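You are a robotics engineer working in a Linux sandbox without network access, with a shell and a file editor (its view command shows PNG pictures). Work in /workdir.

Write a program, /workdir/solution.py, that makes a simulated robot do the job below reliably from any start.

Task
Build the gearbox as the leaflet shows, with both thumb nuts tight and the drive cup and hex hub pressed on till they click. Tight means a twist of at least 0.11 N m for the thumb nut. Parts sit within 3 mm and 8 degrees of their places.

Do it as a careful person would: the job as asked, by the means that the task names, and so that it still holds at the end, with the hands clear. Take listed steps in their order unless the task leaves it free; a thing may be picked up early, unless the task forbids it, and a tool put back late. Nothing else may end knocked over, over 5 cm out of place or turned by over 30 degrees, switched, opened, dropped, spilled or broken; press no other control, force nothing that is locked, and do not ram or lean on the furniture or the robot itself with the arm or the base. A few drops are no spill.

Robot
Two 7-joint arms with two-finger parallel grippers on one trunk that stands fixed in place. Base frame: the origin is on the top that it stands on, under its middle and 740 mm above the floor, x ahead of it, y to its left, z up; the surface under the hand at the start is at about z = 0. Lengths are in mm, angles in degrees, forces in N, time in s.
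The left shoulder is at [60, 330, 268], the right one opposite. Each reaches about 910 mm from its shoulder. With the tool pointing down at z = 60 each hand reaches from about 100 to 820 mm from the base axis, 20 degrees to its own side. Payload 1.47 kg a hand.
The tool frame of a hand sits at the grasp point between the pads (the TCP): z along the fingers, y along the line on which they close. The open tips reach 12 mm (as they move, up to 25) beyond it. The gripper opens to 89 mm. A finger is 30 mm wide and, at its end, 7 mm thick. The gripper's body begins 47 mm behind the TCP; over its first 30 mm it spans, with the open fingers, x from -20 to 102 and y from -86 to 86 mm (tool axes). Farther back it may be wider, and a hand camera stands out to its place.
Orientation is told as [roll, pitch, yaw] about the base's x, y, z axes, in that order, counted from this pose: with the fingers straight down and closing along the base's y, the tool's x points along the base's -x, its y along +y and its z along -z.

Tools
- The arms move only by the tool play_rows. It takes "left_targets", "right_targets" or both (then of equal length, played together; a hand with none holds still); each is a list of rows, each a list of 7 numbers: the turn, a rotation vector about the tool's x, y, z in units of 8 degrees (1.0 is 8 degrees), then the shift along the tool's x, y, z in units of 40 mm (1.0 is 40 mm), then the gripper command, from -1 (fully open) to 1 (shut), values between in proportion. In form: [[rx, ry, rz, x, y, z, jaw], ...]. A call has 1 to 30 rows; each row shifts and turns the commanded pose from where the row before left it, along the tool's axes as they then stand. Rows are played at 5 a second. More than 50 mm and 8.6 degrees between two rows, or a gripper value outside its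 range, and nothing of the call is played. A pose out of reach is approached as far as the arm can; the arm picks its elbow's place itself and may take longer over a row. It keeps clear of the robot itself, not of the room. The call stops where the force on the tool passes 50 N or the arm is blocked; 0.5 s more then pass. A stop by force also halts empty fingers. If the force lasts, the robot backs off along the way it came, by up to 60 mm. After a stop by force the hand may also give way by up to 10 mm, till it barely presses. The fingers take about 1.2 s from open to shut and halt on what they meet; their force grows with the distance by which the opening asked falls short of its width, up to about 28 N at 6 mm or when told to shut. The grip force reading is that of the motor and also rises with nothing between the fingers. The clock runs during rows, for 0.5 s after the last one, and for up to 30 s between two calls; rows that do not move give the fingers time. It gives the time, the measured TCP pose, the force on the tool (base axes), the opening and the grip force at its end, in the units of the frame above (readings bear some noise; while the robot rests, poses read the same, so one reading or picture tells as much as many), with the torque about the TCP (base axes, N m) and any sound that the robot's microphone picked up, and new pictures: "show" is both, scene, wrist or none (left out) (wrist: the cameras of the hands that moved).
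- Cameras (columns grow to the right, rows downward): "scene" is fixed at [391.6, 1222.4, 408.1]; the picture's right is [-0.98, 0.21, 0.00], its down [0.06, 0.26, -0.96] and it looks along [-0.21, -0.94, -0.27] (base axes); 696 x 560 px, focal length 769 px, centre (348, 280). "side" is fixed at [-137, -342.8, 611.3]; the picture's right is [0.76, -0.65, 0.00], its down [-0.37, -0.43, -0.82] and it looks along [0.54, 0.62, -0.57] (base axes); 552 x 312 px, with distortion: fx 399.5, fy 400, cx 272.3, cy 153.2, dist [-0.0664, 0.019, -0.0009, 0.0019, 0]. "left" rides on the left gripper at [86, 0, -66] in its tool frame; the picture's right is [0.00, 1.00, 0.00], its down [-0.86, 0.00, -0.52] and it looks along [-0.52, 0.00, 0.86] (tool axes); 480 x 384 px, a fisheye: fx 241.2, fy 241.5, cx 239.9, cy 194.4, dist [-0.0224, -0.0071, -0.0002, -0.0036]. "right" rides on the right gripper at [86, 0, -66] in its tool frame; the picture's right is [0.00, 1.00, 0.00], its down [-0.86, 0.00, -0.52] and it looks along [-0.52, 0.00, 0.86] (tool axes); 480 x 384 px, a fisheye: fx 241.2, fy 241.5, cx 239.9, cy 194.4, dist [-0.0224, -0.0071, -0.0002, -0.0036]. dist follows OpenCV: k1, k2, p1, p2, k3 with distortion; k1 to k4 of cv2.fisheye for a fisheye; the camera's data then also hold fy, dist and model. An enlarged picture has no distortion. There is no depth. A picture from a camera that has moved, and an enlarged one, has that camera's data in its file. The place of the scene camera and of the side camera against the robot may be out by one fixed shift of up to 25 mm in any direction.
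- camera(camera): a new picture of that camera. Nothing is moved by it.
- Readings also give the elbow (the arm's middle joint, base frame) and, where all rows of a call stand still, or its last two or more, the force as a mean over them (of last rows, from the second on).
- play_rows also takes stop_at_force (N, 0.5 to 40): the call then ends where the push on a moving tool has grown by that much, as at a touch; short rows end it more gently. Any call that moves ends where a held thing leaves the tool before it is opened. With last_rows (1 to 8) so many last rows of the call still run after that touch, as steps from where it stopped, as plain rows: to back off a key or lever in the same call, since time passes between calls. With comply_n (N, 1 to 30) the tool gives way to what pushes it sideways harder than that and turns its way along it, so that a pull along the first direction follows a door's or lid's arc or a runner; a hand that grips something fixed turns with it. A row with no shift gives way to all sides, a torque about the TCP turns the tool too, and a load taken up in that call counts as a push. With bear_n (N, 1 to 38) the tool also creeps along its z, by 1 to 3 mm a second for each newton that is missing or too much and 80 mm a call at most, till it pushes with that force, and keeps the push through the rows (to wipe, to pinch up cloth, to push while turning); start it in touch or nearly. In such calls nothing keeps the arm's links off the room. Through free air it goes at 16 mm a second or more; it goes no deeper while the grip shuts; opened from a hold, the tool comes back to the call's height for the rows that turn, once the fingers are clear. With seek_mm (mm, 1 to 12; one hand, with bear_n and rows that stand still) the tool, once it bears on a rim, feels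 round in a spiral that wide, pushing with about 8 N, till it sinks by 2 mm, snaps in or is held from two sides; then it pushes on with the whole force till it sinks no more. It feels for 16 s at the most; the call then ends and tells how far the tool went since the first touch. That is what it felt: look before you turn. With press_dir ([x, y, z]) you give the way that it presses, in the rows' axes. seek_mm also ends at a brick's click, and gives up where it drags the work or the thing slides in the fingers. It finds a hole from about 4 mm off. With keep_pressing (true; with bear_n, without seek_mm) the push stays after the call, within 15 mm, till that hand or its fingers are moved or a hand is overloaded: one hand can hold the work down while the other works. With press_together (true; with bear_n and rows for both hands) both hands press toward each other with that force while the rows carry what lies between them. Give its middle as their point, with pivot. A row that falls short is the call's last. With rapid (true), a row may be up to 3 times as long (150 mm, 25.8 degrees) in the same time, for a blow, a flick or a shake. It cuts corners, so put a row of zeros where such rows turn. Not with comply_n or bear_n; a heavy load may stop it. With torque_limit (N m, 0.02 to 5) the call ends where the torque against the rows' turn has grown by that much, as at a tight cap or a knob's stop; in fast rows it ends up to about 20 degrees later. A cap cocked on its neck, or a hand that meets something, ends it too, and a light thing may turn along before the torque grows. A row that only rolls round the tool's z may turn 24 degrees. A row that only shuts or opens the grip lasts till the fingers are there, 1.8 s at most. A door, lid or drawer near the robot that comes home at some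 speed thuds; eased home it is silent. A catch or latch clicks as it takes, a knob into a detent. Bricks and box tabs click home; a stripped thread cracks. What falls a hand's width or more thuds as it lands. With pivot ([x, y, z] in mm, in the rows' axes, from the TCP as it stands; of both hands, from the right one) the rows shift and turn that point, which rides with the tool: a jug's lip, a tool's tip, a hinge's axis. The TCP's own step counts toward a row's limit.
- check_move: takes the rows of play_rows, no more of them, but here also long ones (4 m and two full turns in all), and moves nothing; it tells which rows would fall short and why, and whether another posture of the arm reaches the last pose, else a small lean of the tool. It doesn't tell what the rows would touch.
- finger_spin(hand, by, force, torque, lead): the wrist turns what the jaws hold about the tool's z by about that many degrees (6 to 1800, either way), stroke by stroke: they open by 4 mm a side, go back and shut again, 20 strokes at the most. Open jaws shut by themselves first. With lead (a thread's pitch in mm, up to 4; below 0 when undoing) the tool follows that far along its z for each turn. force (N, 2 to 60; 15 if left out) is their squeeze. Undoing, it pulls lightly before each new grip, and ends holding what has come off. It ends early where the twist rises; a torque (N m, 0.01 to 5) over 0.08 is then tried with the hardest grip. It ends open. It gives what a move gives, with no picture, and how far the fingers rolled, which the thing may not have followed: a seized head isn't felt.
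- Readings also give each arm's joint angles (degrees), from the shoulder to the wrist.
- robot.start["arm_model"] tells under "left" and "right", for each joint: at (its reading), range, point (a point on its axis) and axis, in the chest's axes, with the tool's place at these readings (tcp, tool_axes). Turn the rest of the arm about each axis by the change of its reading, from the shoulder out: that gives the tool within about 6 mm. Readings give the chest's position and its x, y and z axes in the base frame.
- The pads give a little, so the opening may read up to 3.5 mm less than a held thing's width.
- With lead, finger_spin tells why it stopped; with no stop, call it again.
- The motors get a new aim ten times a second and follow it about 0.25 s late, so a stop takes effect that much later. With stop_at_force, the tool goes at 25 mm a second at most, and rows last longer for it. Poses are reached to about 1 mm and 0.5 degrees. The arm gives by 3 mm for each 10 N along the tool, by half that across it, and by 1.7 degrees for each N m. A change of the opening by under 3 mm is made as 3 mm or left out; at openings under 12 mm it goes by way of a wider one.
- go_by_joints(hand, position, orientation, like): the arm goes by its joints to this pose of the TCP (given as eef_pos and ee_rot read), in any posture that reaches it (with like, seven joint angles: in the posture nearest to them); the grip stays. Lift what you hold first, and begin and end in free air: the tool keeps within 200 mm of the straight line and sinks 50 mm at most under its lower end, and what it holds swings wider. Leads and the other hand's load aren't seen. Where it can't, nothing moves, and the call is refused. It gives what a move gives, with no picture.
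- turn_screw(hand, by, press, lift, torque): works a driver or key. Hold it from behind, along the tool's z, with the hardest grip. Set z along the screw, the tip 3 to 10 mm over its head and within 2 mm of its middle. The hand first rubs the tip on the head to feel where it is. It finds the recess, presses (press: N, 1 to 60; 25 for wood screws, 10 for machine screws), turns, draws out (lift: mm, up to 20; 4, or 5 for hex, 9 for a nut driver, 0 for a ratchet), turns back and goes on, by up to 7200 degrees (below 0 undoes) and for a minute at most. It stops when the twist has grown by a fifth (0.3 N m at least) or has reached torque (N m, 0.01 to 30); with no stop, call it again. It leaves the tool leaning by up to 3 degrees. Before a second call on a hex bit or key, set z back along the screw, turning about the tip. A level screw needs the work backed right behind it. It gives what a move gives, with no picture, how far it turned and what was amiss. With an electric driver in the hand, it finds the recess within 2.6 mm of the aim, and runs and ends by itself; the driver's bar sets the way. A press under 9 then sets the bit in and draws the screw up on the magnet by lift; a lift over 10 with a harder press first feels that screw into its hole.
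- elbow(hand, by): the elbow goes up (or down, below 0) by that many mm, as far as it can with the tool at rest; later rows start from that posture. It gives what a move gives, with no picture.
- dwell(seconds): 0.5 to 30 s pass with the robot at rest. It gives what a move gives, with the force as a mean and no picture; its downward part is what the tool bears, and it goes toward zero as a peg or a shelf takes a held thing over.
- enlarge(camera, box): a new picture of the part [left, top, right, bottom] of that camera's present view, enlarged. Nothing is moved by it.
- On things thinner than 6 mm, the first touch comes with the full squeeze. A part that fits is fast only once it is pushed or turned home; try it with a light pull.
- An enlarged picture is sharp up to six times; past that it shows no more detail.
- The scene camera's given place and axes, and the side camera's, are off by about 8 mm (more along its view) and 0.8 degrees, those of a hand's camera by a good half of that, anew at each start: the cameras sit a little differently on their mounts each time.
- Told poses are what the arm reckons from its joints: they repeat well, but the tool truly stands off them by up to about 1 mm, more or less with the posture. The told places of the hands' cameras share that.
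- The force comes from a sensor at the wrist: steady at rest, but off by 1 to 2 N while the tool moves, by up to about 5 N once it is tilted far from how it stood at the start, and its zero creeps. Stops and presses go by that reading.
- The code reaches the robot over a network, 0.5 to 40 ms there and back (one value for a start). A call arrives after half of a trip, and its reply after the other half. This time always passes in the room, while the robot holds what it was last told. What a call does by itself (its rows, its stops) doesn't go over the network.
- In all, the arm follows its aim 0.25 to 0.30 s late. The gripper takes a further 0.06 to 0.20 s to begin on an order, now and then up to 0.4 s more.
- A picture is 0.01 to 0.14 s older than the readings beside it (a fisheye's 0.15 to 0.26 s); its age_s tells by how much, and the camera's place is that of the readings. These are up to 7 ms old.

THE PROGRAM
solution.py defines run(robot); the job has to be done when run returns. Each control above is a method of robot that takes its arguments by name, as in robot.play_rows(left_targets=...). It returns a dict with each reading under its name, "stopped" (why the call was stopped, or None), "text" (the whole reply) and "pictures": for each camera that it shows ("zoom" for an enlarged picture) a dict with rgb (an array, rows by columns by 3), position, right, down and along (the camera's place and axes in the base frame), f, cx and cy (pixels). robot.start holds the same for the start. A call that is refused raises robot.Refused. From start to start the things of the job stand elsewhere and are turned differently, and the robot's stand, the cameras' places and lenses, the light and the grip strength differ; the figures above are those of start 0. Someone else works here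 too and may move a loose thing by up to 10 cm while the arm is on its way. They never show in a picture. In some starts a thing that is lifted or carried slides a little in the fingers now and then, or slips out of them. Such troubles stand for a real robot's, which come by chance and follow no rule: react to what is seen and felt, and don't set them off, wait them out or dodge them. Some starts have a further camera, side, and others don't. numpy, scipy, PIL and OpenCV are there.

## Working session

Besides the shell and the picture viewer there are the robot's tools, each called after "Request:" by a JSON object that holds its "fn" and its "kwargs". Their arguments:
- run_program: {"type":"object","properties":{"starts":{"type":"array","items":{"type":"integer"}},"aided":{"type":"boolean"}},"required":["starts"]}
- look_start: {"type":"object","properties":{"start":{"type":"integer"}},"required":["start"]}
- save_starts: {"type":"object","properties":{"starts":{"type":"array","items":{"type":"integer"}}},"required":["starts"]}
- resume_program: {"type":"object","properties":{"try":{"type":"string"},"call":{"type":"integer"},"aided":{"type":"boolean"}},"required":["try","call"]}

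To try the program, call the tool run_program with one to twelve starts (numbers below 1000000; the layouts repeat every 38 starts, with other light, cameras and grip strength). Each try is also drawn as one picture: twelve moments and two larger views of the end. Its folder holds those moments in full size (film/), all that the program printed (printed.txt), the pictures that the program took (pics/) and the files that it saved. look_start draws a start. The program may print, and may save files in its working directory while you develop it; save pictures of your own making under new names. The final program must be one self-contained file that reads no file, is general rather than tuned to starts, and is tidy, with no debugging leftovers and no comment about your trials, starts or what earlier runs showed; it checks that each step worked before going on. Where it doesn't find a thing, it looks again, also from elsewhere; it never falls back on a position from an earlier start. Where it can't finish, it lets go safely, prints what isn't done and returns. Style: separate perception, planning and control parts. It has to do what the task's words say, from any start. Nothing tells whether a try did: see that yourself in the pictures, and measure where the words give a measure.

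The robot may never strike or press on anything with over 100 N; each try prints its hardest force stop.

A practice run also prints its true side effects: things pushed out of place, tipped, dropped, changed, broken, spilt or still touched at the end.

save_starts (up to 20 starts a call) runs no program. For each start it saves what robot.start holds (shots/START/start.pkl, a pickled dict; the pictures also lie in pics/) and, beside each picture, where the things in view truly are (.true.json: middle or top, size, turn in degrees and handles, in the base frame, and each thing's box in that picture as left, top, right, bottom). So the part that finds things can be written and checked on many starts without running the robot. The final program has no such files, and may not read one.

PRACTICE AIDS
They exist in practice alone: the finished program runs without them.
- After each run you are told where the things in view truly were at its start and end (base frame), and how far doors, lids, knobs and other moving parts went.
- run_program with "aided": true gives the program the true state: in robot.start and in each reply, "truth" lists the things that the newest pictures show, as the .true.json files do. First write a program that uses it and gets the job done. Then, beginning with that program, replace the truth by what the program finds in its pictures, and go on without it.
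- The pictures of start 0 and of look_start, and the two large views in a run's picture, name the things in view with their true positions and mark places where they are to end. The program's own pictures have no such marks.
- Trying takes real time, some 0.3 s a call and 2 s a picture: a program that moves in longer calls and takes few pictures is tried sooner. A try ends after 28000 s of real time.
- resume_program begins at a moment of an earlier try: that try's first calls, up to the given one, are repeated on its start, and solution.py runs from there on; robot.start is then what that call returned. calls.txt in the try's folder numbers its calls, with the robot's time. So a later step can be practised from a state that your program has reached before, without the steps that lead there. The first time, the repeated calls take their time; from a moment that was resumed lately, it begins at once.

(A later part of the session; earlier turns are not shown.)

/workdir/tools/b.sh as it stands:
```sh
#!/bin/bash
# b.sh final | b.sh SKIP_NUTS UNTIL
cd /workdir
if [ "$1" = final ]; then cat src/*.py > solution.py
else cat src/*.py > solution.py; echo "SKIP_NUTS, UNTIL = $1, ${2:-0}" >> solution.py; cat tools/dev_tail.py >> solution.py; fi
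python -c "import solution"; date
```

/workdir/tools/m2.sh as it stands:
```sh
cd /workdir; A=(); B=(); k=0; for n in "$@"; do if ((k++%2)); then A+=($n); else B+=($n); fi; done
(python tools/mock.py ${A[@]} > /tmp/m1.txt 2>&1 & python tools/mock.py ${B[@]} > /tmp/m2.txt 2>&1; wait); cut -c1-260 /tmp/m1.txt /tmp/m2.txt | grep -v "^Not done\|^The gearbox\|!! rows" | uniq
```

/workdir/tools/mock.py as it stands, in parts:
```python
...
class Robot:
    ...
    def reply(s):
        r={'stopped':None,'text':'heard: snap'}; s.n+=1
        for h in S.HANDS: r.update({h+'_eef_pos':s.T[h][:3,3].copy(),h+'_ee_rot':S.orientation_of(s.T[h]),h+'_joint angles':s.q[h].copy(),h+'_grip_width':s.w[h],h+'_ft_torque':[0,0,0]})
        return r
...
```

```bash
cd /workdir && cat src/60_job.py
```

```text
# ======================================================================================
# The job
# ======================================================================================

STRAIGHT_UP = (shift(z=LIFT),)
GROPES = ((), polygon(4, 1.3), polygon(6, 2.2))


class Job:
    """Builds the gearbox step by step, and checks each step before it goes on."""

    def __init__(self, robot):
        self.bench = Bench()
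        self.arms = {hand: Arm(robot, hand) for hand in HANDS}
        self.eyes = Eyes(robot, self.arms, self.bench)
        self.planner = Planner(self.arms, self.bench)
        self.lost_near = None
        self.steps = [("find the kit", self.survey), ("bring the base within both hands' reach", self.place_base)]
        for seat in SEATS:
            self.steps.append((f"fit the {seat.name}", partial(self.install, seat)))
            if seat in NUTS:
                self.steps.append((f"tighten the {seat.name}", partial(self.tighten, seat)))
            if seat in CAPS:
                self.steps.append((f"press the {seat.name} home", partial(self.press, seat)))

    def run(self):
        while self.steps and self.attempt(*self.steps[0]):
            del self.steps[0]
        self.attempt("take the hands away", self.withdraw)
        print("Not done: " + "; ".join(name for name, _ in self.steps) if self.steps else "The gearbox is built.")

    def attempt(self, name, step):
        """Tries a step till it has worked, and learns from each try that has not."""
        self.planner.forgive()
        for _ in range(14):
            try:
                self.free_hands()
                if step():
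                    return True
            except Failed as failure:
                print(f"{name}: {failure}")
                self.lost_near = failure.near if isinstance(failure, Lost) else None
                if isinstance(failure, Balked):
                    self.planner.shun(failure.hand, failure.tool, failure.joints)
        return False

    # ---- getting about ----

    def go(self, hand, posture, alone=True):
        if alone:
            self.park(other_hand(hand))
        if not is_near(self.arms[hand].tool, posture.tool, 1.5, 1):
            route = self.planner.route(hand, posture)
            if not route:
                raise Balked(f"there is no free route for the {hand} arm", hand, posture.tool)
            self.arms[hand].follow(route)

    def park(self, hand):
        self.go(hand, self.planner.parking(hand), alone=False)

    def free_hands(self):
        """Lets go of whatever a step that went wrong has left in the hands, and lifts them."""
        for arm in sorted(self.arms.values(), key=lambda arm: -arm.tool[2, 3]):
            if arm.way_out:
                if not arm.load:
                    arm.set_fingers(max(arm.opening, min(arm.width + 7, OPEN), 16))
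                arm.back_out()
            if arm.load:
                self.set_down(arm)

    def withdraw(self):
        for hand in HANDS:
            self.park(hand)
        return True

    # ---- finding things ----

    def survey(self):
        for arm in sorted(self.arms.values(), key=lambda arm: abs(arm.tool[1, 3])):
            if not self.bench.base:
                arm.move(shift(z=max(0, 370 - arm.tool[2, 3])) @ arm.tool, step=20, settle=True)
                self.go(arm.hand, self.planner.overview(arm.hand), alone=False)
        for hand in HANDS:
            if not self.bench.base:
                self.eyes.find_leaflets(hand)
        for hand in HANDS:
            self.eyes.search(hand, [BASE])
        self.find(BASE)
        for hand in sorted(HANDS, key=lambda hand: -self.planner.base_distance(hand)):
            if self.planner.base_distance(hand) < 620:
                self.calibrate(hand)
        if not self.eyes.corrections:
            raise Failed("neither camera gets near the base")
        for hand in sorted(self.eyes.corrections, key=self.planner.base_distance):
            if any(map(self.bench.missing, KINDS)):
                self.go(hand, self.planner.overview(hand))
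                self.eyes.find_leaflets(hand)
                self.eyes.search(hand, KINDS, least=CERTAIN)
        self.bench.note_span()
        self.look_round(KINDS, 6)
        return True

    def calibrate(self, hand):
        """Works out how the hand's camera sits on its mount, from three views of the base."""
        sightings, eyes = [], []
        for reach in (270, 185, 225, 250, 205):
            _, posture = self.planner.lookout([hand], self.bench.heart(self.bench.base), reach, eyes)
            if posture and len(sightings) < 3:
                self.go(hand, posture)
                eyes.append(self.arms[hand].eye)
                sightings += filter(None, [self.eyes.sight_base(hand)])
        if len(sightings) >= 2:
            self.eyes.calibrate(hand, sightings)
            self.planner.hands = list(self.eyes.corrections)
        elif len(eyes) >= 3:
            self.bench.things.remove(self.bench.base)
            raise Failed("the base is not where it was seen")

    def find(self, kind):
        """Makes sure that the place of a part of this kind is known."""
        self.look_round([kind], 14)
        if not self.bench.all(kind):
            raise Failed(f"the {kind.name} is nowhere to be seen")

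    def look_round(self, kinds, most):
        """Looks for what is missing of these kinds from one place after another."""
        hands = [arm.hand for arm in self.arms.values() if arm.load] or self.planner.hands
        eyes = []
        for count, (target, reach) in enumerate(self.planner.search_targets(self.lost_near)[:most]):
            if not any(map(self.bench.missing, kinds)):
                break
            hand, posture = self.planner.lookout(hands, target, reach, eyes)
            if posture:
                self.go(hand, posture)
                eyes.append(self.arms[hand].eye)
                self.eyes.search(hand, kinds, askew=count > 0 and len(kinds) == 1)
                if self.bench.span:
                    self.bench.note_span()

    # ---- carrying parts ----

    def take(self, kind, choose):
        """Takes a part of this kind in the way that choose picks, after a close look; gives the arm."""
        self.find(kind)
        things, seen_by = self.bench.all(kind), []
        for _ in range(6):
            transfer = (seen_by and choose(things, seen_by[-1:])) or choose(things, self.planner.hands)
            if not transfer:
                self.free(things[0])
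                raise Lost(f"the {kind.name} was hemmed in", self.bench.heart(things[0]))
            arm, things = self.arms[transfer.take.hand], [transfer.thing]
            if seen_by[-1:] == [arm.hand] and is_near(arm.tool, transfer.take.above.tool, 25, 20):
                break
            arm.set_fingers(transfer.take.opening)
            self.go(arm.hand, transfer.take.above)
            if seen_by[-2:] == [arm.hand] * 2:
                break
            self.examine(arm.hand, transfer.thing)
            seen_by.append(arm.hand)
        else:
            raise Failed(f"the {kind.name} looks different each time")
        self.close_on(transfer.take, transfer.hold.width, f"the {kind.name}")
        hold = replace(transfer.hold, tool=transfer.hold.tool @ inverse(transfer.take.at.tool) @ arm.tool)
        arm.load = Load(kind, self.bench.model(kind), hold)
        self.bench.things.remove(transfer.thing)
        arm.back_out()
        return arm

    def examine(self, hand, thing):
        for rack in self.bench.near(thing, RACK_DEPTHS):
            self.eyes.check_rack(hand, rack)
        self.eyes.check(hand, thing)

    def free(self, thing):
        """Has another look at a part that the fingers cannot get round, and then makes room round it."""
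        before = thing.pose
        hand, posture = self.planner.lookout(self.planner.hands, self.bench.heart(thing), 200,
                                             [arm.eye for arm in self.arms.values()])
        if posture:
            self.go(hand, posture)
            self.examine(hand, thing)
        if distance(before[:3, 3], thing.pose[:3, 3]) > 3:
            return
        if not any(map(self.shove, [thing] + self.bench.near(thing, (COVER, BASE)))):
            raise Failed(f"neither hand can get at the {thing.kind.name}")

    def shove(self, thing):
        """Slides a thing away from its neighbours with the shut fingers, and tells whether there was a way."""
        stop, push = self.planner.shove(thing)
        if stop:
            arm = self.arms[stop.hand]
            arm.set_fingers(0)
            self.go(arm.hand, stop.above)
            if arm.enter(stop):
                back = pose(-6 * unit(push[:3, 3]))
                arm.way_out = [back, shift(z=LIFT) @ back]
                arm.move(push @ stop.at.tool, step=5, stop_at_force=6)
                thing.pose = back @ arm.tool @ inverse(stop.at.tool) @ thing.pose
            arm.back_out()
            self.eyes.check(arm.hand, thing)
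        return bool(stop)

    def close_on(self, stop, width, what):
        """Comes down to a stop and shuts the fingers on something of this width."""
        arm = self.arms[stop.hand]
        arm.set_fingers(stop.opening)
        if not arm.enter(stop):
            raise Balked(f"the fingers met something on the way to {what}", stop.hand, stop.at.tool)
        arm.set_fingers(0)
        if not arm.grips(width):
            raise Balked(f"the fingers shut to {arm.width} mm on {what}", stop.hand, stop.at.tool)

    def check_load(self, arm):
        """Measures how the part lies in the fingers."""
        seen = self.eyes.check_load(arm.hand)
        if seen is None:
            raise Failed(f"the {arm.load.kind.name} does not show in the fingers")
        arm.load.hold = replace(arm.load.hold, tool=inverse(seen) @ arm.tool)

    def let_go(self, arm, opening):
        arm.load, arm.way_out = None, STRAIGHT_UP
        arm.set_fingers(opening)
        arm.back_out()

    def set_down(self, arm, goals=NO_POSES):
        """Sets the part in the hand down, on its way to these poses."""
        load = arm.load
        stop = self.planner.way_down(arm.hand, load, goals)
        self.go(arm.hand, stop.above)
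        arm.move(stop.above.tool, shift(z=8) @ stop.at.tool, step=5, stop_at_force=4)
        arm.feel(shift(z=-2) @ stop.at.tool, 3)
        self.bench.things.append(Thing(load.kind, arm.tool @ inverse(load.hold.tool)))
        self.let_go(arm, stop.opening)

    def place_base(self):
        """Moves the base if the hands cannot both work on the thumb nuts where it stands."""
        self.find(BASE)
        if not self.planner.can_tighten(self.bench.base.pose):
            places = self.planner.better_places()
            arm = self.take(BASE, partial(self.planner.way_to, places))
            self.set_down(arm, places)
            self.eyes.check(arm.hand, self.bench.base)
            for hand in (arm.hand, other_hand(arm.hand)):
                self.calibrate(hand)
            return False
        for hand in set(HANDS) - set(self.eyes.corrections):
            self.calibrate(hand)
        return len(self.eyes.corrections) == len(HANDS)

    # ---- fitting parts ----

    def install(self, seat):
        """Brings a part to its seat; where one grip will not do, sets it down on the way."""
        self.find(BASE)
        if seat in self.bench.built:
            return self.inspect(seat)
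        self.find(seat.kind)
        if self.bench.adopt(seat):
            return self.inspect(seat)
        arm = self.take(seat.kind, partial(self.planner.way_to, self.planner.seat_goals(seat)))
        for asides in GROPES:
            stop = self.line_up(arm, seat)
            if not stop:
                break
            if self.lower(arm, seat, stop, asides):
                self.bench.build(seat, seat.home)
                self.let_go(arm, stop.opening)
                return self.inspect(seat, arm.hand)
            print(f"the {seat.name} did not go in")
            self.planner.shun(arm.hand, stop.at.tool)
            arm.move(stop.above.tool, step=20, settle=True)
        self.set_down(arm, self.planner.seat_goals(seat))
        return False

    def line_up(self, arm, seat):
        """Measures the part and its seat from close above; gives the stop, or None if there is none."""
        def plan():
            return self.planner.nearest(self.planner.leaves(arm.hand, arm.load.hold, self.planner.seat_goals(seat)))

        stop = plan()
        for _ in range(4):
            if not stop:
                break
            self.go(arm.hand, self.planner.vantage(stop, 70 * (seat is LID)))
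            self.check_load(arm)
            try:
                self.eyes.check(arm.hand, self.bench.base)
            except Lost as lost:
                self.lost_near = lost.near
                self.find(BASE)
                stop = plan()
                continue
            earlier, stop = stop, plan()
            if stop and is_near(earlier.above.tool, stop.above.tool, 20, 16):
                return stop
        return None

    def lower(self, arm, seat, stop, asides):
        """Lowers the part into its seat, or else this far beside it; tells whether it went in far enough."""
        def tool_at(height, aside=(0, 0)):
            return shift(*aside, height - seat.release) @ stop.at.tool

        if not is_near(arm.tool, stop.above.tool, 20, 16):
            arm.move(stop.above.tool, step=20)
        arm.move(stop.above.tool, tool_at(seat.meet + 3), step=5, stop_at_force=min(seat.force, 6))
        free = arm.push
        for aside in ((0, 0), *asides):
            if any(aside):
                arm.move(tool_at(seat.meet + 3, aside), step=5)
            for harder in (0, 2, 4)[:2 if any(aside) else 3]:
                arm.feel(tool_at(seat.lowest, aside), seat.force + harder)
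                if arm.tool[2, 3] < tool_at(seat.enough)[2, 3]:
                    if seat in CAPS:
                        arm.ease(free)
                    return True
        return False

    def inspect(self, seat, hand=None):
        """Looks whether the part stands in its seat, if need be from other sides."""
        eyes = []
        for _ in range(3):
            if not hand:
                place = apply(self.bench.base.pose, seat.pose()[:3, 3])
                hand, posture = self.planner.lookout(HANDS, place, 190, eyes)
                if not posture:
                    break
                self.go(hand, posture)
            self.eyes.check(hand, self.bench.base)
            height = self.eyes.seated_height(hand, seat)
            if height is not None and height < seat.highest:
                if seat in NUTS + CAPS:
                    self.bench.build(seat, height)
                return True
            eyes.append(self.arms[hand].eye)
            hand = None
        self.bench.build(seat, None)
        raise Lost(f"the {seat.name} does not stand in its place", self.bench.heart(self.bench.base))

    # ---- the thumb nuts ----

    def tighten(self, seat):
        """One hand holds the gearbox by its other end while the other turns the nut down."""
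        self.find(BASE)
        if seat not in self.bench.built:
            return self.install(seat) and False
        plan = self.planner.tightening(seat, self.bench.base.pose, self.bench.built)
        if not plan:
            return self.place_base() and False
        holder, spinner = self.arms[plan.holder.hand], self.arms[plan.spinner.hand]
        before = self.bench.base.pose
        holder.set_fingers(plan.holder.opening)
        self.go(holder.hand, plan.holder.above)
        self.eyes.check(holder.hand, self.bench.base)
        if not is_near(before, self.bench.base.pose, 4, 3):
            return False
        self.close_on(carried(plan.holder, before, self.bench.base.pose), plan.width, "the gearbox")
        spinner.set_fingers(NUT_OPENING)
        self.go(spinner.hand, plan.spinner.above, alone=False)
        self.eyes.check(spinner.hand, self.bench.base)
        start = plan.spinner.at.tool.copy()
        start[:2, 3] = apply(self.bench.base.pose, (seat.x, 0, NUT_GRIP_HEIGHT))[:2]
        stop = replace(plan.spinner, at=Posture(start, plan.spinner.at.joints),
                       above=Posture(shift(z=LIFT) @ start, plan.spinner.above.joints))
        self.run_down(stop, plan.arc)
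        self.bench.build(seat, NUT_SEATED)
        self.let_go(spinner, NUT_OPENING)
        self.park(spinner.hand)
        self.let_go(holder, plan.holder.opening)
        return self.inspect(seat, holder.hand) and self.bench.built[seat] < NUT_SEATED + 1.5

    def run_down(self, stop, arc):
        """Turns a nut in quick strokes till it bears, and then slowly till it is tight."""
        arm = self.arms[stop.hand]
        self.close_on(stop, NUT_WIDTH, "the thumb nut")
        for _ in range(int(3600 / arc)):
            if arm.stroke(arc, NUT_OPENING, torque_limit=0.1) and self.nip_up(stop, arc):
                return
            if not arm.grips(NUT_WIDTH):
                raise Failed(f"the fingers shut to {arm.width} mm on the thumb nut")
        raise Failed("the nut turns on and on")

    def nip_up(self, stop, arc):
        """Turns a nut by small steps till it has twice resisted enough; gives up if it still runs freely."""
        arm, twists = self.arms[stop.hand], []
        for surplus in (1.28, 1.2, 1.12):
            zero = self.grip_anew(stop, arc)
            for _ in range(7):
                arm.play(rolls(8, 4.1) + [STILL])
                twists.append(arm.twist - zero)
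                if sum(twist >= surplus * NUT_TWIST for twist in twists) >= 2:
                    return True
            if max(twists) < 0.4 * NUT_TWIST:
                self.grip_anew(stop, arc)
                return False
        raise Failed(f"the fingers slip on the nut at {max(twists):.2f} N m")

    def grip_anew(self, stop, arc):
        """Goes back to the start of a stroke and grips the nut; gives the twist that the empty hand reads."""
        arm = self.arms[stop.hand]
        arm.set_fingers(NUT_OPENING)
        zero = arm.twist
        turned = wrap(heading((inverse(stop.at.tool) @ arm.aim)[:, 0]) - arc / 2) + arc / 2
        arm.play(rolls(-turned, 23.9))
        arm.move(stop.at.tool)
        zero = (zero + arm.twist) / 2
        arm.set_fingers(0)
        return zero

    # ---- the drive cup and the hex hub ----

    def press(self, seat):
        """Presses a cap down its shaft with the shut fingertips, till it clicks."""
        self.find(BASE)
        if seat not in self.bench.built:
            return self.install(seat) and False
        stop = self.planner.pressing(seat)
        arm = self.arms[stop.hand]
        arm.set_fingers(0)
        self.go(arm.hand, stop.above)
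        self.eyes.check(arm.hand, self.bench.base)
        stop = self.planner.pressing(seat)
        if stop.hand != arm.hand or not is_near(arm.tool, stop.above.tool, 20, 16):
            return False
        snaps, arm.way_out = arm.snaps, STRAIGHT_UP
        if not arm.move(stop.above.tool, shift(z=15) @ stop.at.tool, step=5, stop_at_force=4):
            arm.feel(shift(z=-1) @ stop.at.tool, 4)
        for force in (15, 25, 35):
            if arm.snaps == snaps:
                arm.bear(force)
        foot = arm.tool[2, 3] - tip_reach(0) - seat.kind.shape.hull[:, 2].max()
        arm.let_up()
        arm.set_fingers(40)
        self.bench.build(seat, max(foot, CAP_PRESSED))
        return self.inspect(seat, arm.hand) and abs(foot - CAP_PRESSED) < 2.2


def carried(stop, before, now):
    """The stop, moved along with a thing that has gone from one pose to another."""
    motion = now @ inverse(before)
    return replace(stop, at=Posture(motion @ stop.at.tool, stop.at.joints),
                   above=Posture(motion @ stop.above.tool, stop.above.joints))


def run(robot):
    Job(robot).run()
```

```bash
cd /workdir && sed -i "s/h+'_ft_torque':\[0,0,0\]}/h+'_ft_torque':[0,0,0],h+'_force':[0,0,0]}/" tools/mock.py && bash tools/b.sh final && time bash tools/m2.sh $(seq 0 37)
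```

```text
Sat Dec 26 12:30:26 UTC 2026
1 24s calls 294 swings 81 gear:l8>30 cove:l15>15 gear:r35 arc216 gear:r50 arc216 cup:r0>REST90 cup:r60>30 hub:r28>60
3 31s calls 319 swings 91 bear:r30>30 bear:l30>30 gear:l15>15 gear:l30>30 gear:r35 arc228 gear:l60 arc264 bear:l30>30 bear:l30>30 bear:l30>30 cup:r45>REST90 cup:r45>45 hub:l28>60
5 18s calls 295 swings 79 base:r0>REST0 gear:r30>30 gear:r35 arc228 gear:l35 arc264 cup:l45>45 hub:r58>30
7 19s calls 260 swings 63 gear:r30>30 nut:r15>15 gear:l35 arc252 nut:r30>30 gear:r60 arc264 cup:l30>60 hub:r28>60
9 13s calls 289 swings 84 nut:r30>30 gear:r50 arc252 gear:l35 arc192 cup:r30>60 hub:r28>60
11 23s calls 284 swings 74 nut:r30>30 gear:r35 arc240 gear:l60 arc264 cup:l0>REST90 cup:l45>45 hub:r28>60
13 22s calls 297 swings 82 base:l30>REST0 bear:l30>30 bear:l30>30 gear:l35 arc240 gear:l35 arc204 cup:r30>60 hub:r58>30
15 11s calls 253 swings 60 gear:l35 arc264 gear:r35 arc204 cup:r30>60 hub:r43>45
17 31s calls 278 swings 69 bear:l30>30 bear:r30>30 gear:r15>15 gear:r15>15 nut:r30>30 gear:l50 arc264 nut:r15>15 gear:l50 arc264 bear:r30>30 cup:r30>60 hub:r2>REST88 hub:r28>60
19 13s calls 287 swings 81 gear:r30>30 gear:l35 arc192 gear:r35 arc192 cup:r30>60 hub:l28>60
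21 14s calls 265 swings 66 gear:r15>15 nut:r30>30 gear:l35 arc156 gear:l60 arc264 cup:r30>60 hub:r43>45
23 30s calls 304 swings 71 base:l0>REST0 bear:l30>30 bear:l30>30 cove:l15>15 gear:l35 arc240 gear:l35 arc240 bear:l30>30 bear:l30>30 bear:l30>30 cup:l0>REST90 cup:l60>30 hub:l43>45
25 26s calls 305 swings 83 bear:l30>30 gear:r50 arc264 gear:l60 arc264 bear:l30>30 bear:l30>30 cup:l0>REST90 cup:l30>60 hub:l43>45
27 29s calls 324 swings 91 base:l0>REST0 gear:r15>15 gear:l35 arc180 nut:r15>15 gear:l35 arc264 cup:l0>REST90 cup:l45>45 hub:r28>60
29 23s calls 316 swings 91 base:l30>REST0 bear:l30>30 gear:r35 arc264 gear:r35 arc156 cup:r60>30 hub:r28>60
31 21s calls 275 swings 69 bear:l30>30 gear:l30>30 gear:r35 arc264 gear:l60 arc264 bear:l30>30 bear:l30>30 cup:l30>60 hub:r58>30
33 25s calls 268 swings 64 bear:l30>30 gear:l15>15 gear:l30>30 gear:r35 arc252 nut:l15>15 gear:l35 arc132 cup:r30>60 hub:r28>60
35 25s calls 295 swings 75 gear:r8>30 gear:l35 arc168 gear:l35 arc264 bear:l30>30 bear:l30>30 bear:l30>30 cup:l0>REST90 cup:l60>30 hub:l43>45
37 36s calls 344 swings 96 base:r0>REST0 gear:l50 arc264 nut:l15>15 gear:r60 arc264 bear:l30>30 bear:l30>30 bear:l30>30 cup:l0>REST90 cup:l30>60 hub:l2>REST88 hub:l28>60
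0 22s calls 269 swings 62 bear:l30>30 bear:l30>30 nut:l15>15 gear:r35 arc216 gear:l35 arc180 bear:l30>30 cup:l45>45 hub:l43>45
2 19s calls 324 swings 94 base:r0>REST0 gear:l35 arc156 nut:r30>30 gear:l35 arc264 cup:l60>30 hub:r28>60
4 30s calls 291 swings 74 gear:r26>0 gear:r30>30 gear:l35 arc156 gear:l35 arc264 bear:l30>30 bear:l30>30 bear:l30>30 cup:l30>REST90 cup:l30>60 hub:l28>60
6 19s calls 273 swings 69 gear:r35 arc180 gear:l35 arc216 cup:r30>60 hub:r30>REST88 hub:l43>45
8 16s calls 281 swings 74 gear:r30>30 gear:r35 arc180 gear:r35 arc144 bear:r30>30 cup:r30>60 hub:r28>60
10 33s calls 302 swings 82 bear:r30>30 bear:l30>30 bear:l30>30 nut:l15>15 gear:r35 arc156 gear:r60 arc264 bear:l30>30 bear:l30>30 bear:l30>30 cup:r30>REST90 cup:r30>60 hub:r28>60
12 30s calls 304 swings 82 base:l0>REST0 gear:r50 arc216 gear:r35 arc216 cup:r30>REST90 cup:r45>45 hub:r28>60
14 30s calls 304 swings 80 gear:r60 arc264 gear:l35 arc204 cup:l0>REST90 cup:l45>45 hub:r2>REST88 hub:r58>30
16 38s calls 314 swings 87 base:l0>REST0 bear:l30>30 bear:l30>30 gear:l15>15 gear:l30>30 gear:l35 arc240 gear:l60 arc252 bear:l30>30 cup:l30>REST90 cup:l45>45 hub:l28>60
18 35s calls 323 swings 87 base:l0>REST0 bear:l30>30 gear:l30>30 gear:l35 arc132 gear:l35 arc204 cup:l0>REST90 cup:l45>45 hub:l30>REST88 hub:l43>45
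20 23s calls 310 swings 82 base:l0>REST0 gear:r15>15 gear:l35 arc264 gear:r50 arc228 cup:l30>60 hub:l45>REST88 hub:r58>30
22 38s calls 307 swings 78 base:l15>REST0 nut:l15>15 gear:l35 arc264 gear:r50 arc228 cup:l45>45 hub:l2>REST88 hub:l43>45
24 22s calls 251 swings 54 bear:l30>30 bear:l30>30 gear:l15>15 gear:l15>15 gear:l35 arc240 gear:r60 arc264 cup:r30>60 hub:l28>60
fit the hex hub: the hex hub was hemmed in
26 39s calls 289 swings 72 gear:r15>15 gear:l50 arc264 gear:r50 arc228 cup:r30>60 hub:r45>REST88 hub:r43>45
28 29s calls 292 swings 76 bear:l30>30 cove:r15>15 gear:r50 arc264 gear:r35 arc264 bear:l30>30 bear:l30>30 cup:l0>REST90 cup:l45>45 hub:r28>60
30 17s calls 279 swings 75 gear:r35 arc144 gear:r60 arc264 bear:l30>30 bear:l30>30 bear:l30>30 cup:r30>60 hub:r43>45
32 20s calls 290 swings 80 bear:l30>30 gear:r35 arc240 nut:l60>60 gear:l35 arc156 bear:l30>30 bear:l30>30 cup:r30>60 hub:r58>30
34 14s calls 255 swings 60 gear:r35 arc180 nut:r15>15 gear:l60 arc120 cup:r30>60 hub:r28>60
36 15s calls 274 swings 74 gear:r30>30 gear:r60 arc168 gear:r35 arc204 cup:r30>60 hub:r28>60
real	8m6.446s
user	15m11.736s
sys	0m1.637s
```

```bash
cd /workdir && cat src/40_plan.py | head -330
```

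```text
# ======================================================================================
# Planning: holds, postures and routes
# ======================================================================================

LIFT = 75.0
MOST_TILT = 61.0
DROPS = (0.0, 5.0, 11.0)
CORNERS = (0, -12, 12)
NUT_GRIP_HEIGHT, NUT_OPENING = 55.0, 22.0
NO_POSES = np.empty((0, 4, 4))
SPINS = np.array([turn("z", angle) for angle in range(0, 360, 15)])


@dataclass(frozen=True, eq=False)
class Hold:
    """How a part lies in the hand: the tool's pose in the part's frame, and the width gripped."""
    tool: np.ndarray
    width: float
    cost: float = 0.0


@dataclass(eq=False)
class Posture:
    tool: np.ndarray
    joints: np.ndarray


@dataclass(eq=False)
class Stop:
    """Where a hand works on a part, with the posture above from which it comes, at the last straight down."""
    hand: str
    at: Posture
    above: Posture
    opening: float
    cost: float
    straight: float

    @property
    def way_in(self):
        return self.above.tool, shift(z=min(self.straight, LIFT / 2)) @ self.at.tool, self.at.tool

    @property
    def way_out(self):
        """The shifts by which the hand leaves again."""
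        return [tool @ inverse(self.at.tool) for tool in self.way_in[1::-1]]


@dataclass(eq=False)
class Transfer:
    thing: Thing
    hold: Hold
    take: Stop
    cost: float


@dataclass(eq=False)
class Tightening:
    """One hand holds the gearbox; the other rolls through an arc, starting at its stop."""
    holder: Stop
    width: float
    spinner: Stop
    arc: float
    cost: float


def other_hand(hand):
    return HANDS[hand == HANDS[0]]


def pad_pose(width, tilt, corner, yaw=0.0):
    """The tool's pose when a point near the end of its pads lies at the origin."""
    return leaning(yaw, tilt) @ shift(-corner, 0, 4 - tip_reach(width))


@cache
def holds_of(kind):
    """The ways to grip a part firmly, without a finger or the hand's body running into it."""
    holds = []
    tilts = range(-165, 181, 15) if kind.round else range(-60, 61, 15)
    for section, tilt, corner in itertools.product(kind.sections, tilts, CORNERS):
        axis = upright_line((section.x, 0), section.foot, section.top, 0.25)[:, :3]
        for (rank, height), yaw in itertools.product(enumerate(section.heights), section.yaws):
            tool = shift(section.x, 0, height) @ pad_pose(section.width, tilt, corner, yaw)
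            x, _, z = apply(inverse(tool), axis).T
            within = tip_reach(section.width) - z
            touch = 0.25 * np.sum((np.abs(x) <= PAD_HALF_WIDTH) & (within >= 0) & (within <= PAD_LENGTH))
            if touch >= 3.5:
                on_edge = corner != 0 and abs(wrap(tilt, 180)) < 30
                holds.append(Hold(tool, section.width, section.cost + 0.25 * rank + on_edge + 2 / touch))
    if kind in (CUP, HUB, NUT, BEARING):
        length = kind.shape.hull[:, 2].max()
        holds += [Hold(shift(z=length / 2) @ turn("y", 90) @ pad_pose(length, tilt, corner, yaw), length, 1.5)
                  for tilt, corner, yaw in itertools.product(range(-60, 31, 15), CORNERS, (90, 270))]
    return [hold for hold in holds
            if (kind.plain.gap(hand_balls(hold.width).at(hold.tool).centres) - hand_balls(hold.width).radii).min() > -0.7]


def turns_of(kind, where, step=12):
    """The poses that a part at this pose cannot be told from, as far as gripping it goes.

    Of a part that lies or leans, they are so many spins apart; by default the fingers close on the level.
    """
    if not kind.round:
        return where[None]
    axis = where[:3, 2]
    if abs(axis[2]) > 0.98:
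        level = np.diag([1.0, np.sign(axis[2]), np.sign(axis[2])])
        return pose(where[:3, 3], turn_onto(level[2], axis) @ level) @ SPINS
    across = unit(np.cross(UP, axis))
    return pose(where[:3, 3], np.column_stack([np.cross(across, axis), across, axis])) @ SPINS[::step]


def slid(way, length):
    """Shifts at close steps along a straight way."""
    return np.array([pose(each * way) for each in np.linspace(0, length, int(length / 3) + 2)])


def lifted(tools, lift, straight):
    """The tools raised by lift. Above the height straight they also draw back from where they point."""
    moved = tools.copy()
    moved[:, :3, 3] += lift * UP - 1.1 * max(lift - straight, 0) * unit(tools[:, :3, 2] * (1, 1, 0))
    return moved


def leans_of(tools):
    return np.degrees(np.arccos(np.clip(-tools[:, 2, 2], -1, 1)))


def lean_cost(leans):
    return (leans / 45) ** 2 + np.clip((leans - 5) / 25, 0, 0.4)


def ranked_holds(kind, starts, goals):
    """The holds with which the tool stays upright enough at both ends, each with its least cost."""
    ranked = []
    for hold in holds_of(kind):
        leans = np.array([leans_of(poses @ hold.tool).min(initial=180) for poses in (starts, goals)])
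        if leans.max() <= MOST_TILT:
            ranked.append((hold.cost + lean_cost(leans).sum(), hold))
    return sorted(ranked, key=lambda entry: entry[0])


def leeway(balls, obstacles, most=12):
    """For each placing of the balls: how many margins they keep from the top and each obstacle."""
    gaps = [balls.centres[..., 2]]
    for obstacle in obstacles:
        gaps.append(obstacle.gap(balls.centres, balls.radii + most * balls.margins))
    return np.array([((gap - balls.radii) / balls.margins).min(axis=-1) for gap in gaps])


def crowding(leeways):
    """The cost of coming this near to things; infinite where a margin is not kept."""
    return np.where(leeways.min(axis=0) >= 1, np.sum(1 / np.clip(leeways, 1, 12) - 1 / 12, axis=0), np.inf)


def effort(joints, goal):
    return float(np.abs((goal - joints) * (1, 1, 1, 1, 0.6, 0.6, 0.4)).max()) / 150


def cheapest(options):
    return min(options, key=lambda option: option.cost, default=None)


class Planner:
    """Finds postures and routes that keep the arms clear of the bench's things and of each other."""

    def __init__(self, arms, bench):
        self.arms, self.bench = arms, bench
        self.hands = list(HANDS)
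        self.forgive()

    # ---- the room ----

    def fixtures(self):
        """What does not move, with the room round each arm's stand that the robot itself keeps out of."""
        stands = [each for arm in self.arms.values() for each in (arm.kinematics.stand, arm.kinematics.guard)]
        return self.bench.furniture() + self.bench.unknown() + stands

    def obstacles(self, hand, without=None):
        """What is in this hand's way once the other is parked."""
        other = other_hand(hand)
        parked = self.parking(other)
        return (self.fixtures() + self.bench.loose(without)
                + [self.arms[other].kinematics.body(parked.joints, parked.tool, OPEN)])

    def arm_leeway(self, hand, joints, balls, obstacles):
        """The leeway of the forearm, and that of the hand's balls from their own upper arm."""
        kinematics = self.arms[hand].kinematics
        upper, fore = kinematics.links(joints)
        apart = np.linalg.norm(balls.centres[:, :, None] - upper.centres[:, None], axis=3)
        own = (apart - LINK_RADIUS - balls.radii[:, None]).min(axis=(1, 2)) / 5
        barred = [np.linalg.norm(fore.centres[:, 0] - wrist, axis=1) / 25 for wrist in self.barred[hand]]
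        return np.vstack([leeway(fore, [each for each in obstacles if each is not kinematics.stand]), own, *barred])

    def postures(self, hand, tools, balls, obstacles, seeds=None):
        """The joint angles for these tool poses, and their costs."""
        kinematics = self.arms[hand].kinematics
        joints, solved = kinematics.solve(tools, seeds)
        placed = balls.at(tools)
        cost = (crowding(leeway(placed, obstacles)) + crowding(self.arm_leeway(hand, joints, placed, obstacles))
                + 8 / (np.abs(kinematics.slack(joints)) + 10) + np.maximum(20 - np.abs(joints[:, 5]), 0) / 10
                + np.minimum(np.abs(joints[:, 2]) / 5, 2)
                + np.maximum(np.abs(joints[:, 0]) - 65, 0) / 10)
        offs = np.abs(tools[:, None] - np.reshape(self.shunned[hand], (-1, 4, 4))) / (0.4, 0.4, 0.4, 25)
        near, same = ((offs.max(axis=(2, 3)) < share).sum(axis=1) for share in (1, 0.35))
        return joints, np.where(solved & (same < 2), cost + 3 * near, np.inf)

    def shun(self, hand, tool, refused=None):
        """Makes later plans avoid a pose, and keep the wrist from where these refused joints would have it."""
        if refused is None:
            self.shunned[hand].append(tool)
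        else:
            self.barred[hand].append(self.arms[hand].kinematics.links(refused)[1].centres[0, 0])

    def forgive(self):
        self.shunned, self.barred = ({hand: [] for hand in HANDS} for _ in range(2))

    def parking(self, hand):
        """A posture high up and to the arm's own side, where it is out of the other's way."""
        shoulder = self.arms[hand].kinematics.shoulder
        tools = np.array([shift(*shoulder[:2], 350) @ turn("z", bearing * np.sign(shoulder[1])) @ shift(330) @ leaning(180)
                          for bearing in (60, 40, 20, 0, -15)])
        joints, cost = self.postures(hand, tools, hand_balls(OPEN), self.fixtures())
        best = np.argmax(np.r_[np.isfinite(cost[:-1]), True])
        return Posture(tools[best], joints[best])

    # ---- looking ----

    def overview(self, hand):
        """A posture from which the camera sees the bench in front of its arm, up to the leaflets."""
        kinematics = self.arms[hand].kinematics
        side = np.sign(kinematics.shoulder[1])
        kit = self.bench.heart(self.bench.base)[1] * side if self.bench.base else 290
        tool = shift(400, side * np.clip(kit, 60, 290), 370) @ leaning(180)
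        return Posture(tool, kinematics.solve(tool[None])[0][0])

    def base_distance(self, hand):
        return distance(self.bench.base.pose[:2, 3], self.arms[hand].kinematics.shoulder[:2])

    def search_targets(self, near):
        """Points at which to look for a missing part, each with the distance to look from."""
        low, high = self.bench.span or (-300, 300)
        ys = np.linspace(low + 40, high - 40, int(max(high - low, 0) / 260) + 2)
        grid = [np.array([x, y, 0.0]) for x in (140, 400) for y in ys]
        if near is None:
            return [(point, reach) for reach in (400, 330, 440) for point in grid]
        grid.sort(key=lambda point: distance(point, near))
        return [(near * (1, 1, 0), reach) for reach in (290, 230, 400)] + [(point, reach) for reach in (400, 330) for point in grid]

    def lookout(self, hands, target, reach, earlier=()):
        """A hand and a posture from which its camera sees the target, unlike the earlier eyes."""
        options = []
        for hand in hands:
            arm, obstacles = self.arms[hand], self.obstacles(hand)
            yaws, leans = np.array(list(itertools.product(range(0, 360, 20), (0, -20, 18)))).T
            back = pose(-apply(arm.mount, (0, 0, reach)))
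            tools = np.array([pose(target) @ leaning(yaw, lean) @ back for yaw, lean in zip(yaws, leans)])
            joints, costs = self.postures(hand, tools, arm.balls(), obstacles)
            screens = self.bench.furniture() + [each.kinematics.stand for each in self.arms.values()] + obstacles[-1:]
            for k in np.flatnonzero(np.isfinite(costs)):
                eye = (tools[k] @ arm.mount)[:3, 3]
                novelty = min([angle_between(eye - target, other - target) for other in earlier] + [50])
                cost = costs[k] + abs(leans[k]) / 30 + effort(arm.joints, joints[k]) - novelty / 10
                if not in_the_way(screens, eye, target[None])[0]:
                    options.append((cost, hand, Posture(tools[k], joints[k])))
        for _, hand, posture in sorted(options, key=lambda option: option[0])[:6]:
            if self.route(hand, posture, self.obstacles(hand)):
                return hand, posture
        return None, None

    def vantage(self, stop, aside=0.0):
        """A posture near the one above a stop, from which the camera sees the place past the load."""
        above = stop.above.tool
        back = pose(above[:3, 2] * (1, 1, 0) * LIFT / above[2, 2] * (above[2, 0] < -0.3))
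        tools = np.array([back @ above @ shift(0, side) for side in (aside, -aside)])
        joints, cost = self.postures(stop.hand, tools, self.arms[stop.hand].balls(), self.obstacles(stop.hand),
                                     [stop.above.joints] * 2)
        best = cost.argmin()
        return Posture(tools[best], joints[best]) if np.isfinite(cost[best]) else stop.above

    # ---- taking and leaving parts ----

    def stops(self, hand, tools, width, opening, obstacles, straight=LIFT):
        """Those of these tool poses that the hand can come down to, from this height straight down."""
        balls = hand_balls(opening, width)
        tools = tools[leans_of(tools) <= MOST_TILT + 3]
        for lift in (0, min(straight, 7), 12, 20, 32, 50):
            if len(tools):
                tools = tools[leeway(balls.at(lifted(tools, lift, straight)), obstacles).min(axis=0) >= 1]
        if not len(tools):
            return []
        raised = lifted(tools, LIFT, straight)
        joints, cost = self.postures(hand, tools, balls, obstacles)
        above, cost_above = self.postures(hand, raised, balls, obstacles, joints)
        cost += 0.3 * cost_above + lean_cost(leans_of(tools)) + 2 * np.maximum(-tools[:, 2, 0] - 0.5, 0)
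        smooth = (np.abs(above - joints) < (70, 40, 70, 40, 40, 40, 40)).all(axis=1)
        return [Stop(hand, Posture(tools[k], joints[k]), Posture(raised[k], above[k]), opening, cost[k], straight)
                for k in np.flatnonzero(np.isfinite(cost) & smooth)]

    def takes(self, hand, thing, hold):
        """The stops at which the hand gets this hold, with nothing else between its fingers."""
        tools, obstacles = turns_of(thing.kind, thing.pose, 1) @ hold.tool, self.obstacles(hand)
        tools = tools[leeway(hand_balls(hold.width).at(tools), self.bench.loose(thing)).min(axis=0) >= 0.5]
        for straight, (rank, play) in itertools.product(self.straights(thing), enumerate((12, 7))):
            if stops := self.stops(hand, tools, hold.width, hold.width + play, obstacles, straight):
                return [replace(stop, cost=stop.cost + 0.5 * rank) for stop in stops]
        return []

    def straights(self, thing):
        """How far to go straight up from a thing. Beside an arm's stand, just enough to lift it off its rack."""
        heart = self.bench.heart(thing)
        if min(arm.kinematics.guard.gap(heart[None], np.inf)[0] for arm in self.arms.values()) > 70:
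            return [LIFT]
        return [LIFT, max([0.0] + [RACK_DEPTHS[rack.kind] for rack in self.bench.near(thing, RACK_DEPTHS)])]

    def leaves(self, hand, hold, goals, without=None):
        return self.stops(hand, goals @ hold.tool, hold.width, max(hold.width + 7, 16), self.obstacles(hand, without))

    def nearest(self, stops):
        """The best of these stops, counting the way there."""
        return min(stops, default=None, key=lambda stop: stop.cost + effort(self.arms[stop.hand].joints, stop.above.joints))

    def transfer(self, thing, goals, hands):
        """The best way to take a thing such that the same hand can leave it at one of these poses."""
        options, enough = [], np.inf
        for least, hold in ranked_holds(self.bench.model(thing.kind), turns_of(thing.kind, thing.pose), goals):
            if least > enough:
                break
            for hand in hands:
                takes = self.takes(hand, thing, hold)
```

```bash
cd /workdir && cat src/40_plan.py | tail -n +331
```

```text
                leaves = self.leaves(hand, hold, goals, thing) if takes else []
                for take in takes if leaves else ():
                    onward = min(leave.cost + effort(take.above.joints, leave.above.joints) for leave in leaves)
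                    cost = hold.cost + take.cost + effort(self.arms[hand].joints, take.above.joints) + onward
                    options.append(Transfer(thing, hold, take, cost))
                    enough = min(enough, max(least + 0.3, cost - 3.0))
        return cheapest(options)

    def way_to(self, goals, things, hands):
        """How to take one of these things toward these poses, in one go or by way of a rest, if at all."""
        base = self.bench.base.pose[:3, 3]
        things = sorted(things, key=lambda thing: distance(thing.pose[:3, 3], base))
        transfers = itertools.chain(
            (self.transfer(thing, goals, hands) for thing in things),
            (self.transfer(thing, rests, hands) for thing in things
             for rests in self.stages(self.bench.model(thing.kind), goals, thing)))
        return next(filter(None, transfers), None)

    def shove(self, thing):
        """A stop beside a thing, and the push from there that slides it into the open, if there is one."""
        kind, around = self.bench.model(thing.kind), self.fixtures() + self.bench.loose(thing)
        body = Balls(apply(thing.pose, kind.flesh[::len(kind.flesh) // 300 + 1]), 0.0, 1.0)
        slides = []
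        for way, length in itertools.product(np.c_[polygon(18, 1.0), np.zeros(18)], (30, 55, 85)):
            rooms = leeway(body.at(slid(way, length)), around, 40)[1:].min(axis=0)
            if rooms.min() > min(rooms[0], 2) - 2 and rooms[-1] > rooms[0] + 4:
                slides.append((length / 8 - min(rooms[-1], 35), way, length))
        for (_, way, length), hand in itertools.product(sorted(slides, key=lambda slide: slide[0]), self.hands):
            for stop in sorted(self.behind(hand, thing, way), key=lambda stop: stop.cost):
                tools = slid(way, length + 6) @ stop.at.tool
                tools = np.vstack([tools, slid(UP, LIFT)[::4] @ pose(-6 * way) @ tools[-1]])
                _, costs = self.postures(hand, tools, hand_balls(0), self.obstacles(hand, thing),
                                         [stop.at.joints] * len(tools))
                if np.isfinite(costs).all():
                    return stop, pose((length + 6) * way)
        return None, None

    def behind(self, hand, thing, way):
        """The stops from which shut fingers can push a thing this way."""
        kind, tools = self.bench.model(thing.kind), []
        low = np.r_[self.bench.heart(thing)[:2], apply(thing.pose, kind.flesh)[:, 2].min() + 8]
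        for yaw, tilt, side in itertools.product(range(0, 360, 90), range(-60, 61, 30), (0, -7, 7)):
            centred = pose(low + side * np.cross(UP, way)) @ pad_pose(0, tilt, 12 * np.sign(tilt), heading(way) + yaw)
            backed = slid(-way, kind.shape.size + 45) @ centred
            clear = leeway(hand_balls(0).at(backed), [Obstacle(kind.plain, thing.pose, 3.0)])[1] >= 1
            tools += list(backed[clear][:1])
        return [stop for straight in (LIFT, 0.0)
                for stop in self.stops(hand, np.array(tools).reshape(-1, 4, 4), 0, 0, self.obstacles(hand), straight)]

    def way_down(self, hand, load, goals):
        """Where to set a load down on its way to these poses."""
        stages = self.stages(load.model, goals)
        if load.kind is BASE:
            stages = itertools.chain([goals], stages)
        if stop := next(filter(None, (self.nearest(self.leaves(hand, load.hold, rests)) for rests in stages)), None):
            return stop
        raise Failed(f"there is no room to set the {load.kind.name} down")

    def stages(self, kind, goals, thing=None):
        """Sets of poses in which to set a part down on its way to the goals; the better sets come first."""
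        tilts = sorted(tilt for tilt in kind.rests if not thing or tilt < tilt_of(thing.pose) + 30)
        rests = [self.rests(kind, tilt, thing) for tilt in tilts]
        for poses in itertools.chain((self.handy(kind, each, goals, thing) for each in rests), rests):
            yield from (shift(z=drop) @ poses for drop in DROPS if len(poses))

    def handy(self, kind, rests, goals, thing):
        """Those of these resting poses from which one grip brings a part to one of the goals."""
        poses = []
        for (_, hold), hand in itertools.product(ranked_holds(kind, rests, goals), self.hands):
            if len(poses) < 12 and self.leaves(hand, hold, goals, thing):
                stops = self.stops(hand, rests @ hold.tool, hold.width, hold.width + 12, self.obstacles(hand, thing))
                poses += [turns_of(kind, stop.at.tool @ inverse(hold.tool))
                          for stop in sorted(stops, key=lambda stop: stop.cost)[:6]]
        return np.vstack(poses + [NO_POSES])

    def pressing(self, seat):
        """The stop at which shut fingertips stand on a cap that is pressed home."""
        top = self.bench.base.pose @ seat.pose(CAP_PRESSED + seat.kind.shape.hull[:, 2].max())
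        tools = pose(top[:3, 3]) @ SPINS @ leaning(0) @ shift(z=-tip_reach(0))
        stop = self.nearest([stop for hand in HANDS
                             for stop in self.stops(hand, tools, 0, 0, self.obstacles(hand, self.bench.base))])
        if not stop:
            raise Failed(f"neither hand can press on the {seat.name}")
        return stop

    def seat_goals(self, seat):
        return turns_of(seat.kind, self.bench.base.pose @ seat.pose(seat.release))

    def free_spots(self, without=None):
        """Points of the bench that both hands reach, and how much room there is round each."""
        spots = np.array([(x, y, 0.0) for x in range(160, 480, 20) for y in range(-300, 301, 20)])
        away = np.array([np.linalg.norm((spots - arm.kinematics.shoulder)[:, :2], axis=1) for arm in self.arms.values()])
        spots = spots[(away.min(axis=0) > 250) & (away.max(axis=0) < 660)]
        room = np.min([each.gap(spots + 5 * UP, np.inf) for each in self.fixtures() + self.bench.loose(without)], axis=0)
        return spots, room

    def rests(self, kind, tilt, without=None):
        """Poses at a few roomy spots in which a part can be set down at this tilt."""
        spots, room = self.free_spots(without)
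        worth = np.minimum(room, kind.shape.size + 70) - np.abs(spots[:, 1]) / 10
        worth[room < kind.shape.size + 8] = -np.inf
        goals = []
        for _ in range(3):
            spot = spots[worth.argmax()]
            if np.isfinite(worth.max()):
                yaws = range(0, 360, 30) if tilt % 180 or not kind.round else (0,)
                goals += [turns_of(kind, kind.resting(tilt, yaw, spot)) for yaw in yaws]
            worth[np.linalg.norm(spots - spot, axis=1) < 70] = -np.inf
        return np.vstack(goals + [NO_POSES])

    # ---- the thumb nuts ----

    def tightening(self, seat, base, built):
        """How to hold the gearbox at this pose by its other end, and turn the nut of this seat."""
        far = next(other for other in NUTS if other is not seat)
        height, width = (NUT_SEATED + 9, 17.3) if far in built else (NUT_SEATED + 6, 4.9)
        grips = np.array([base @ far.pose(height) @ spin @ pad_pose(width, tilt, -12)
                          for spin in SPINS for tilt in (-60, -50, -35)])
        shut = Stack([(BASE.shape, np.zeros(3), True)]
                     + [(other.kind.plain, other.pose()[:3, 3], True) for other in GEARS + [LID]])
        room = self.fixtures() + self.bench.loose(self.bench.base)
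        options = []
        for spinner in HANDS:
            circle = self.circle(spinner, pose((base @ seat.pose(NUT_GRIP_HEIGHT))[:3, 3]), room)
            if circle:
                holders = self.stops(other_hand(spinner), grips, width, width + 14, room + [Obstacle(shut, base)])
                for holder in sorted(holders, key=lambda stop: stop.cost)[:24]:
                    options += self.free_arc(circle, holder, width)
        for option in sorted(options, key=lambda option: option.cost)[:12]:
            hand, around = option.spinner.hand, room + [Obstacle(shut, base), self.body_at(option.holder)]
            if self.route(hand, option.spinner.above, around, self.parking(hand)):
                return option
        return None

    def body_at(self, stop):
        return self.arms[stop.hand].kinematics.body(stop.at.joints, stop.at.tool, stop.opening)

    def circle(self, hand, centre, obstacles):
        """The stops round a nut, in the order of tightening, over the range of the last joint."""
        tools = np.array([centre @ pad_pose(NUT_OPENING, 0, 0, yaw) for yaw in range(0, 360, 12)])
        stops = [stop for stop in self.stops(hand, tools, NUT_OPENING, NUT_OPENING, obstacles) if abs(stop.at.joints[6]) < 160]
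        return sorted(stops, key=lambda stop: stop.at.joints[6] * self.arms[hand].kinematics.sense)

    def free_arc(self, circle, holder, width):
        """The longest run of stops in the circle that keeps clear of the holding arm, if any will do."""
        hand, other = circle[0].hand, [self.body_at(holder)]
        free = np.ones(len(circle), bool)
        for postures in zip(*((stop.at, stop.above) for stop in circle)):
            balls = hand_balls(NUT_OPENING).at(np.array([posture.tool for posture in postures]))
            joints = np.array([posture.joints for posture in postures])
            free &= np.vstack([leeway(balls, other), self.arm_leeway(hand, joints, balls, other)]).min(axis=0) >= 1
        rolls = np.array([stop.at.joints[6] for stop in circle])[free]
        runs = np.split(np.flatnonzero(free), np.flatnonzero(np.abs(np.diff(rolls)) > 13) + 1)
        run = max(runs, key=len)
        run = run[max(0, len(run) - 23) // 2:][:23]
        if len(run) < 10:
            return []
        first = circle[run[0]]
        return [Tightening(holder, width, first, 12.0 * (len(run) - 1), holder.cost + first.cost + 60 / len(run))]

    def can_tighten(self, base):
        return all(self.tightening(seat, base, NUTS[:k]) for k, seat in enumerate(NUTS))

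    def better_places(self):
        """A few free poses for the base at which both hands can work on both nuts."""
        spots, _ = self.free_spots()
        poses = np.array([pose(spot) @ spin for spot in spots for spin in SPINS[:12:2]])
        inner = Balls(np.array([(x, 0, 5.0) for x, _ in LOBES]), np.array(LOBES)[:, 1], None).at(poses)
        room = np.min([(each.gap(inner.centres, 90) - inner.radii).min(axis=1)
                       for each in self.fixtures() + self.bench.loose(self.bench.base)], axis=0)
        worth = np.minimum(room, 35) - np.abs(poses[:, 1, 3]) / 8 - np.abs(poses[:, 0, 3] - 300) / 10
        roomy = (poses[k] for k in np.argsort(-worth)[:60] if room[k] > 12)
        places = list(itertools.islice(filter(self.can_tighten, roomy), 3))
        if not places:
            raise Failed("there is no free place for the base that both hands reach")
        return np.array(places + [place @ SPINS[12] for place in places])

    # ---- routes ----

    def route(self, hand, goal, obstacles=None, start=None):
        """Postures through which the arm can swing to the goal with what it holds, if there are any.

        From a given start, only the plain routes are tried.
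        """
        arm, plain = self.arms[hand], start is not None
        start = start or Posture(arm.tool, arm.joints)
        obstacles = obstacles or self.fixtures() + self.bench.loose() + [self.arms[other_hand(hand)].body()]
        ends = self.route_leeway(hand, np.array([start.joints, goal.joints]), obstacles).min(axis=1)
        ends = np.where(ends > 1, 0.7 * ends, 1.3 * np.minimum(ends, 0) - 1)

        @cache
        def room(a, b):
            least = self.route_leeway(hand, between(a.joints, b.joints), obstacles).min(axis=1)
            return least[least < ends].min(initial=np.inf)

        first, last = self.raised(hand, start), self.raised(hand, goal)
        middles = self.waypoints(hand, start.joints, goal.joints)
        routes = ([[]] + [[via] for via in first + last] + [list(vias) for vias in zip(first, last)]
                  + [[via] for via in middles] + [[a, via, b] for a, b in zip(first, last) for via in middles])
        detours = ([a, via, b] for via in self.detours(hand, start.joints, goal.joints, obstacles)
                   for a, b in ((start, goal), (first[0], last[0])))
        for wanted, tried in ((3, routes[:10]), (1, routes[:10] if plain else itertools.chain(routes, detours))):
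            for vias in tried:
                if all(room(a, b) >= wanted for a, b in itertools.pairwise([start, *vias, goal])):
                    return [via for via in vias if via is not start and via is not goal] + [goal]
        return None

    def route_leeway(self, hand, joints, obstacles):
        arm = self.arms[hand]
        balls = arm.balls().at(arm.kinematics.forward(joints)[0])
        balls = Balls(balls.centres, balls.radii, np.maximum(balls.margins, 3))
        return np.vstack([leeway(balls, obstacles), self.arm_leeway(hand, joints, balls, obstacles)])

    def raised(self, hand, posture):
        """Postures higher up than this one, the higher ones also nearer to the middle of the reach."""
        kinematics = self.arms[hand].kinematics
        outward = (posture.tool[:3, 3] - kinematics.shoulder) * (1, 1, 0)
        back = unit(outward) * np.clip(400 - np.linalg.norm(outward), -80, 80)
        tools = np.array([pose(share * back + lift * UP) @ posture.tool for share, lift in ((0, 50), (0.5, 110), (1, 200))])
        joints, solved = kinematics.solve(tools, [posture.joints] * len(tools))
        return [Posture(tools[k], joints[k]) if solved[k] else posture for k in range(len(tools))]

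    def waypoints(self, hand, start, goal):
        """Upright postures over the bench through which to go round things."""
        kinematics = self.arms[hand].kinematics
        tools = np.array([shift(*kinematics.shoulder[:2], height) @ turn("z", bearing) @ shift(radius) @ leaning(180)
                          for radius, height in ((400, 200), (330, 330))
                          for bearing in ((start[0] + goal[0]) / 2 * kinematics.sense, 0)])
        upright, _ = kinematics.solve(tools)
        joints = np.vstack([np.c_[upright[:, :6], np.full(len(upright), roll)] for roll in (goal[6], start[6], 0)])
        return [Posture(*each) for each in zip(kinematics.forward(joints)[0], joints)]

    def detours(self, hand, start, goal, obstacles):
        """Roomy postures scattered round the way from one posture to another."""
        kinematics, random = self.arms[hand].kinematics, np.random.default_rng(0)
        joints = start + random.random((400, 1)) * (goal - start) + random.normal(size=(400, 7)) * (25, 15, 5, 15, 5, 15, 60)
        joints = joints[kinematics.slack(joints) > 0]
        joints = joints[self.route_leeway(hand, joints, obstacles).min(axis=0) > 3][:50]
        yield from (Posture(*each) for each in zip(kinematics.forward(joints)[0], joints))


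def between(start, goal):
    """Joint angles at close steps from one posture to another."""
    steps = np.abs((goal - start) / (1.5, 1.5, 1.5, 1.5, 3, 3, 6)).max()
    return np.linspace(start, goal, int(steps) + 2)
```

```bash
cd /workdir && mkdir -p old/ctx11 && cp src/*.py old/ctx11/ && bash tools/b.sh 1 0
```

```text
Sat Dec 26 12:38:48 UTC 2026
```

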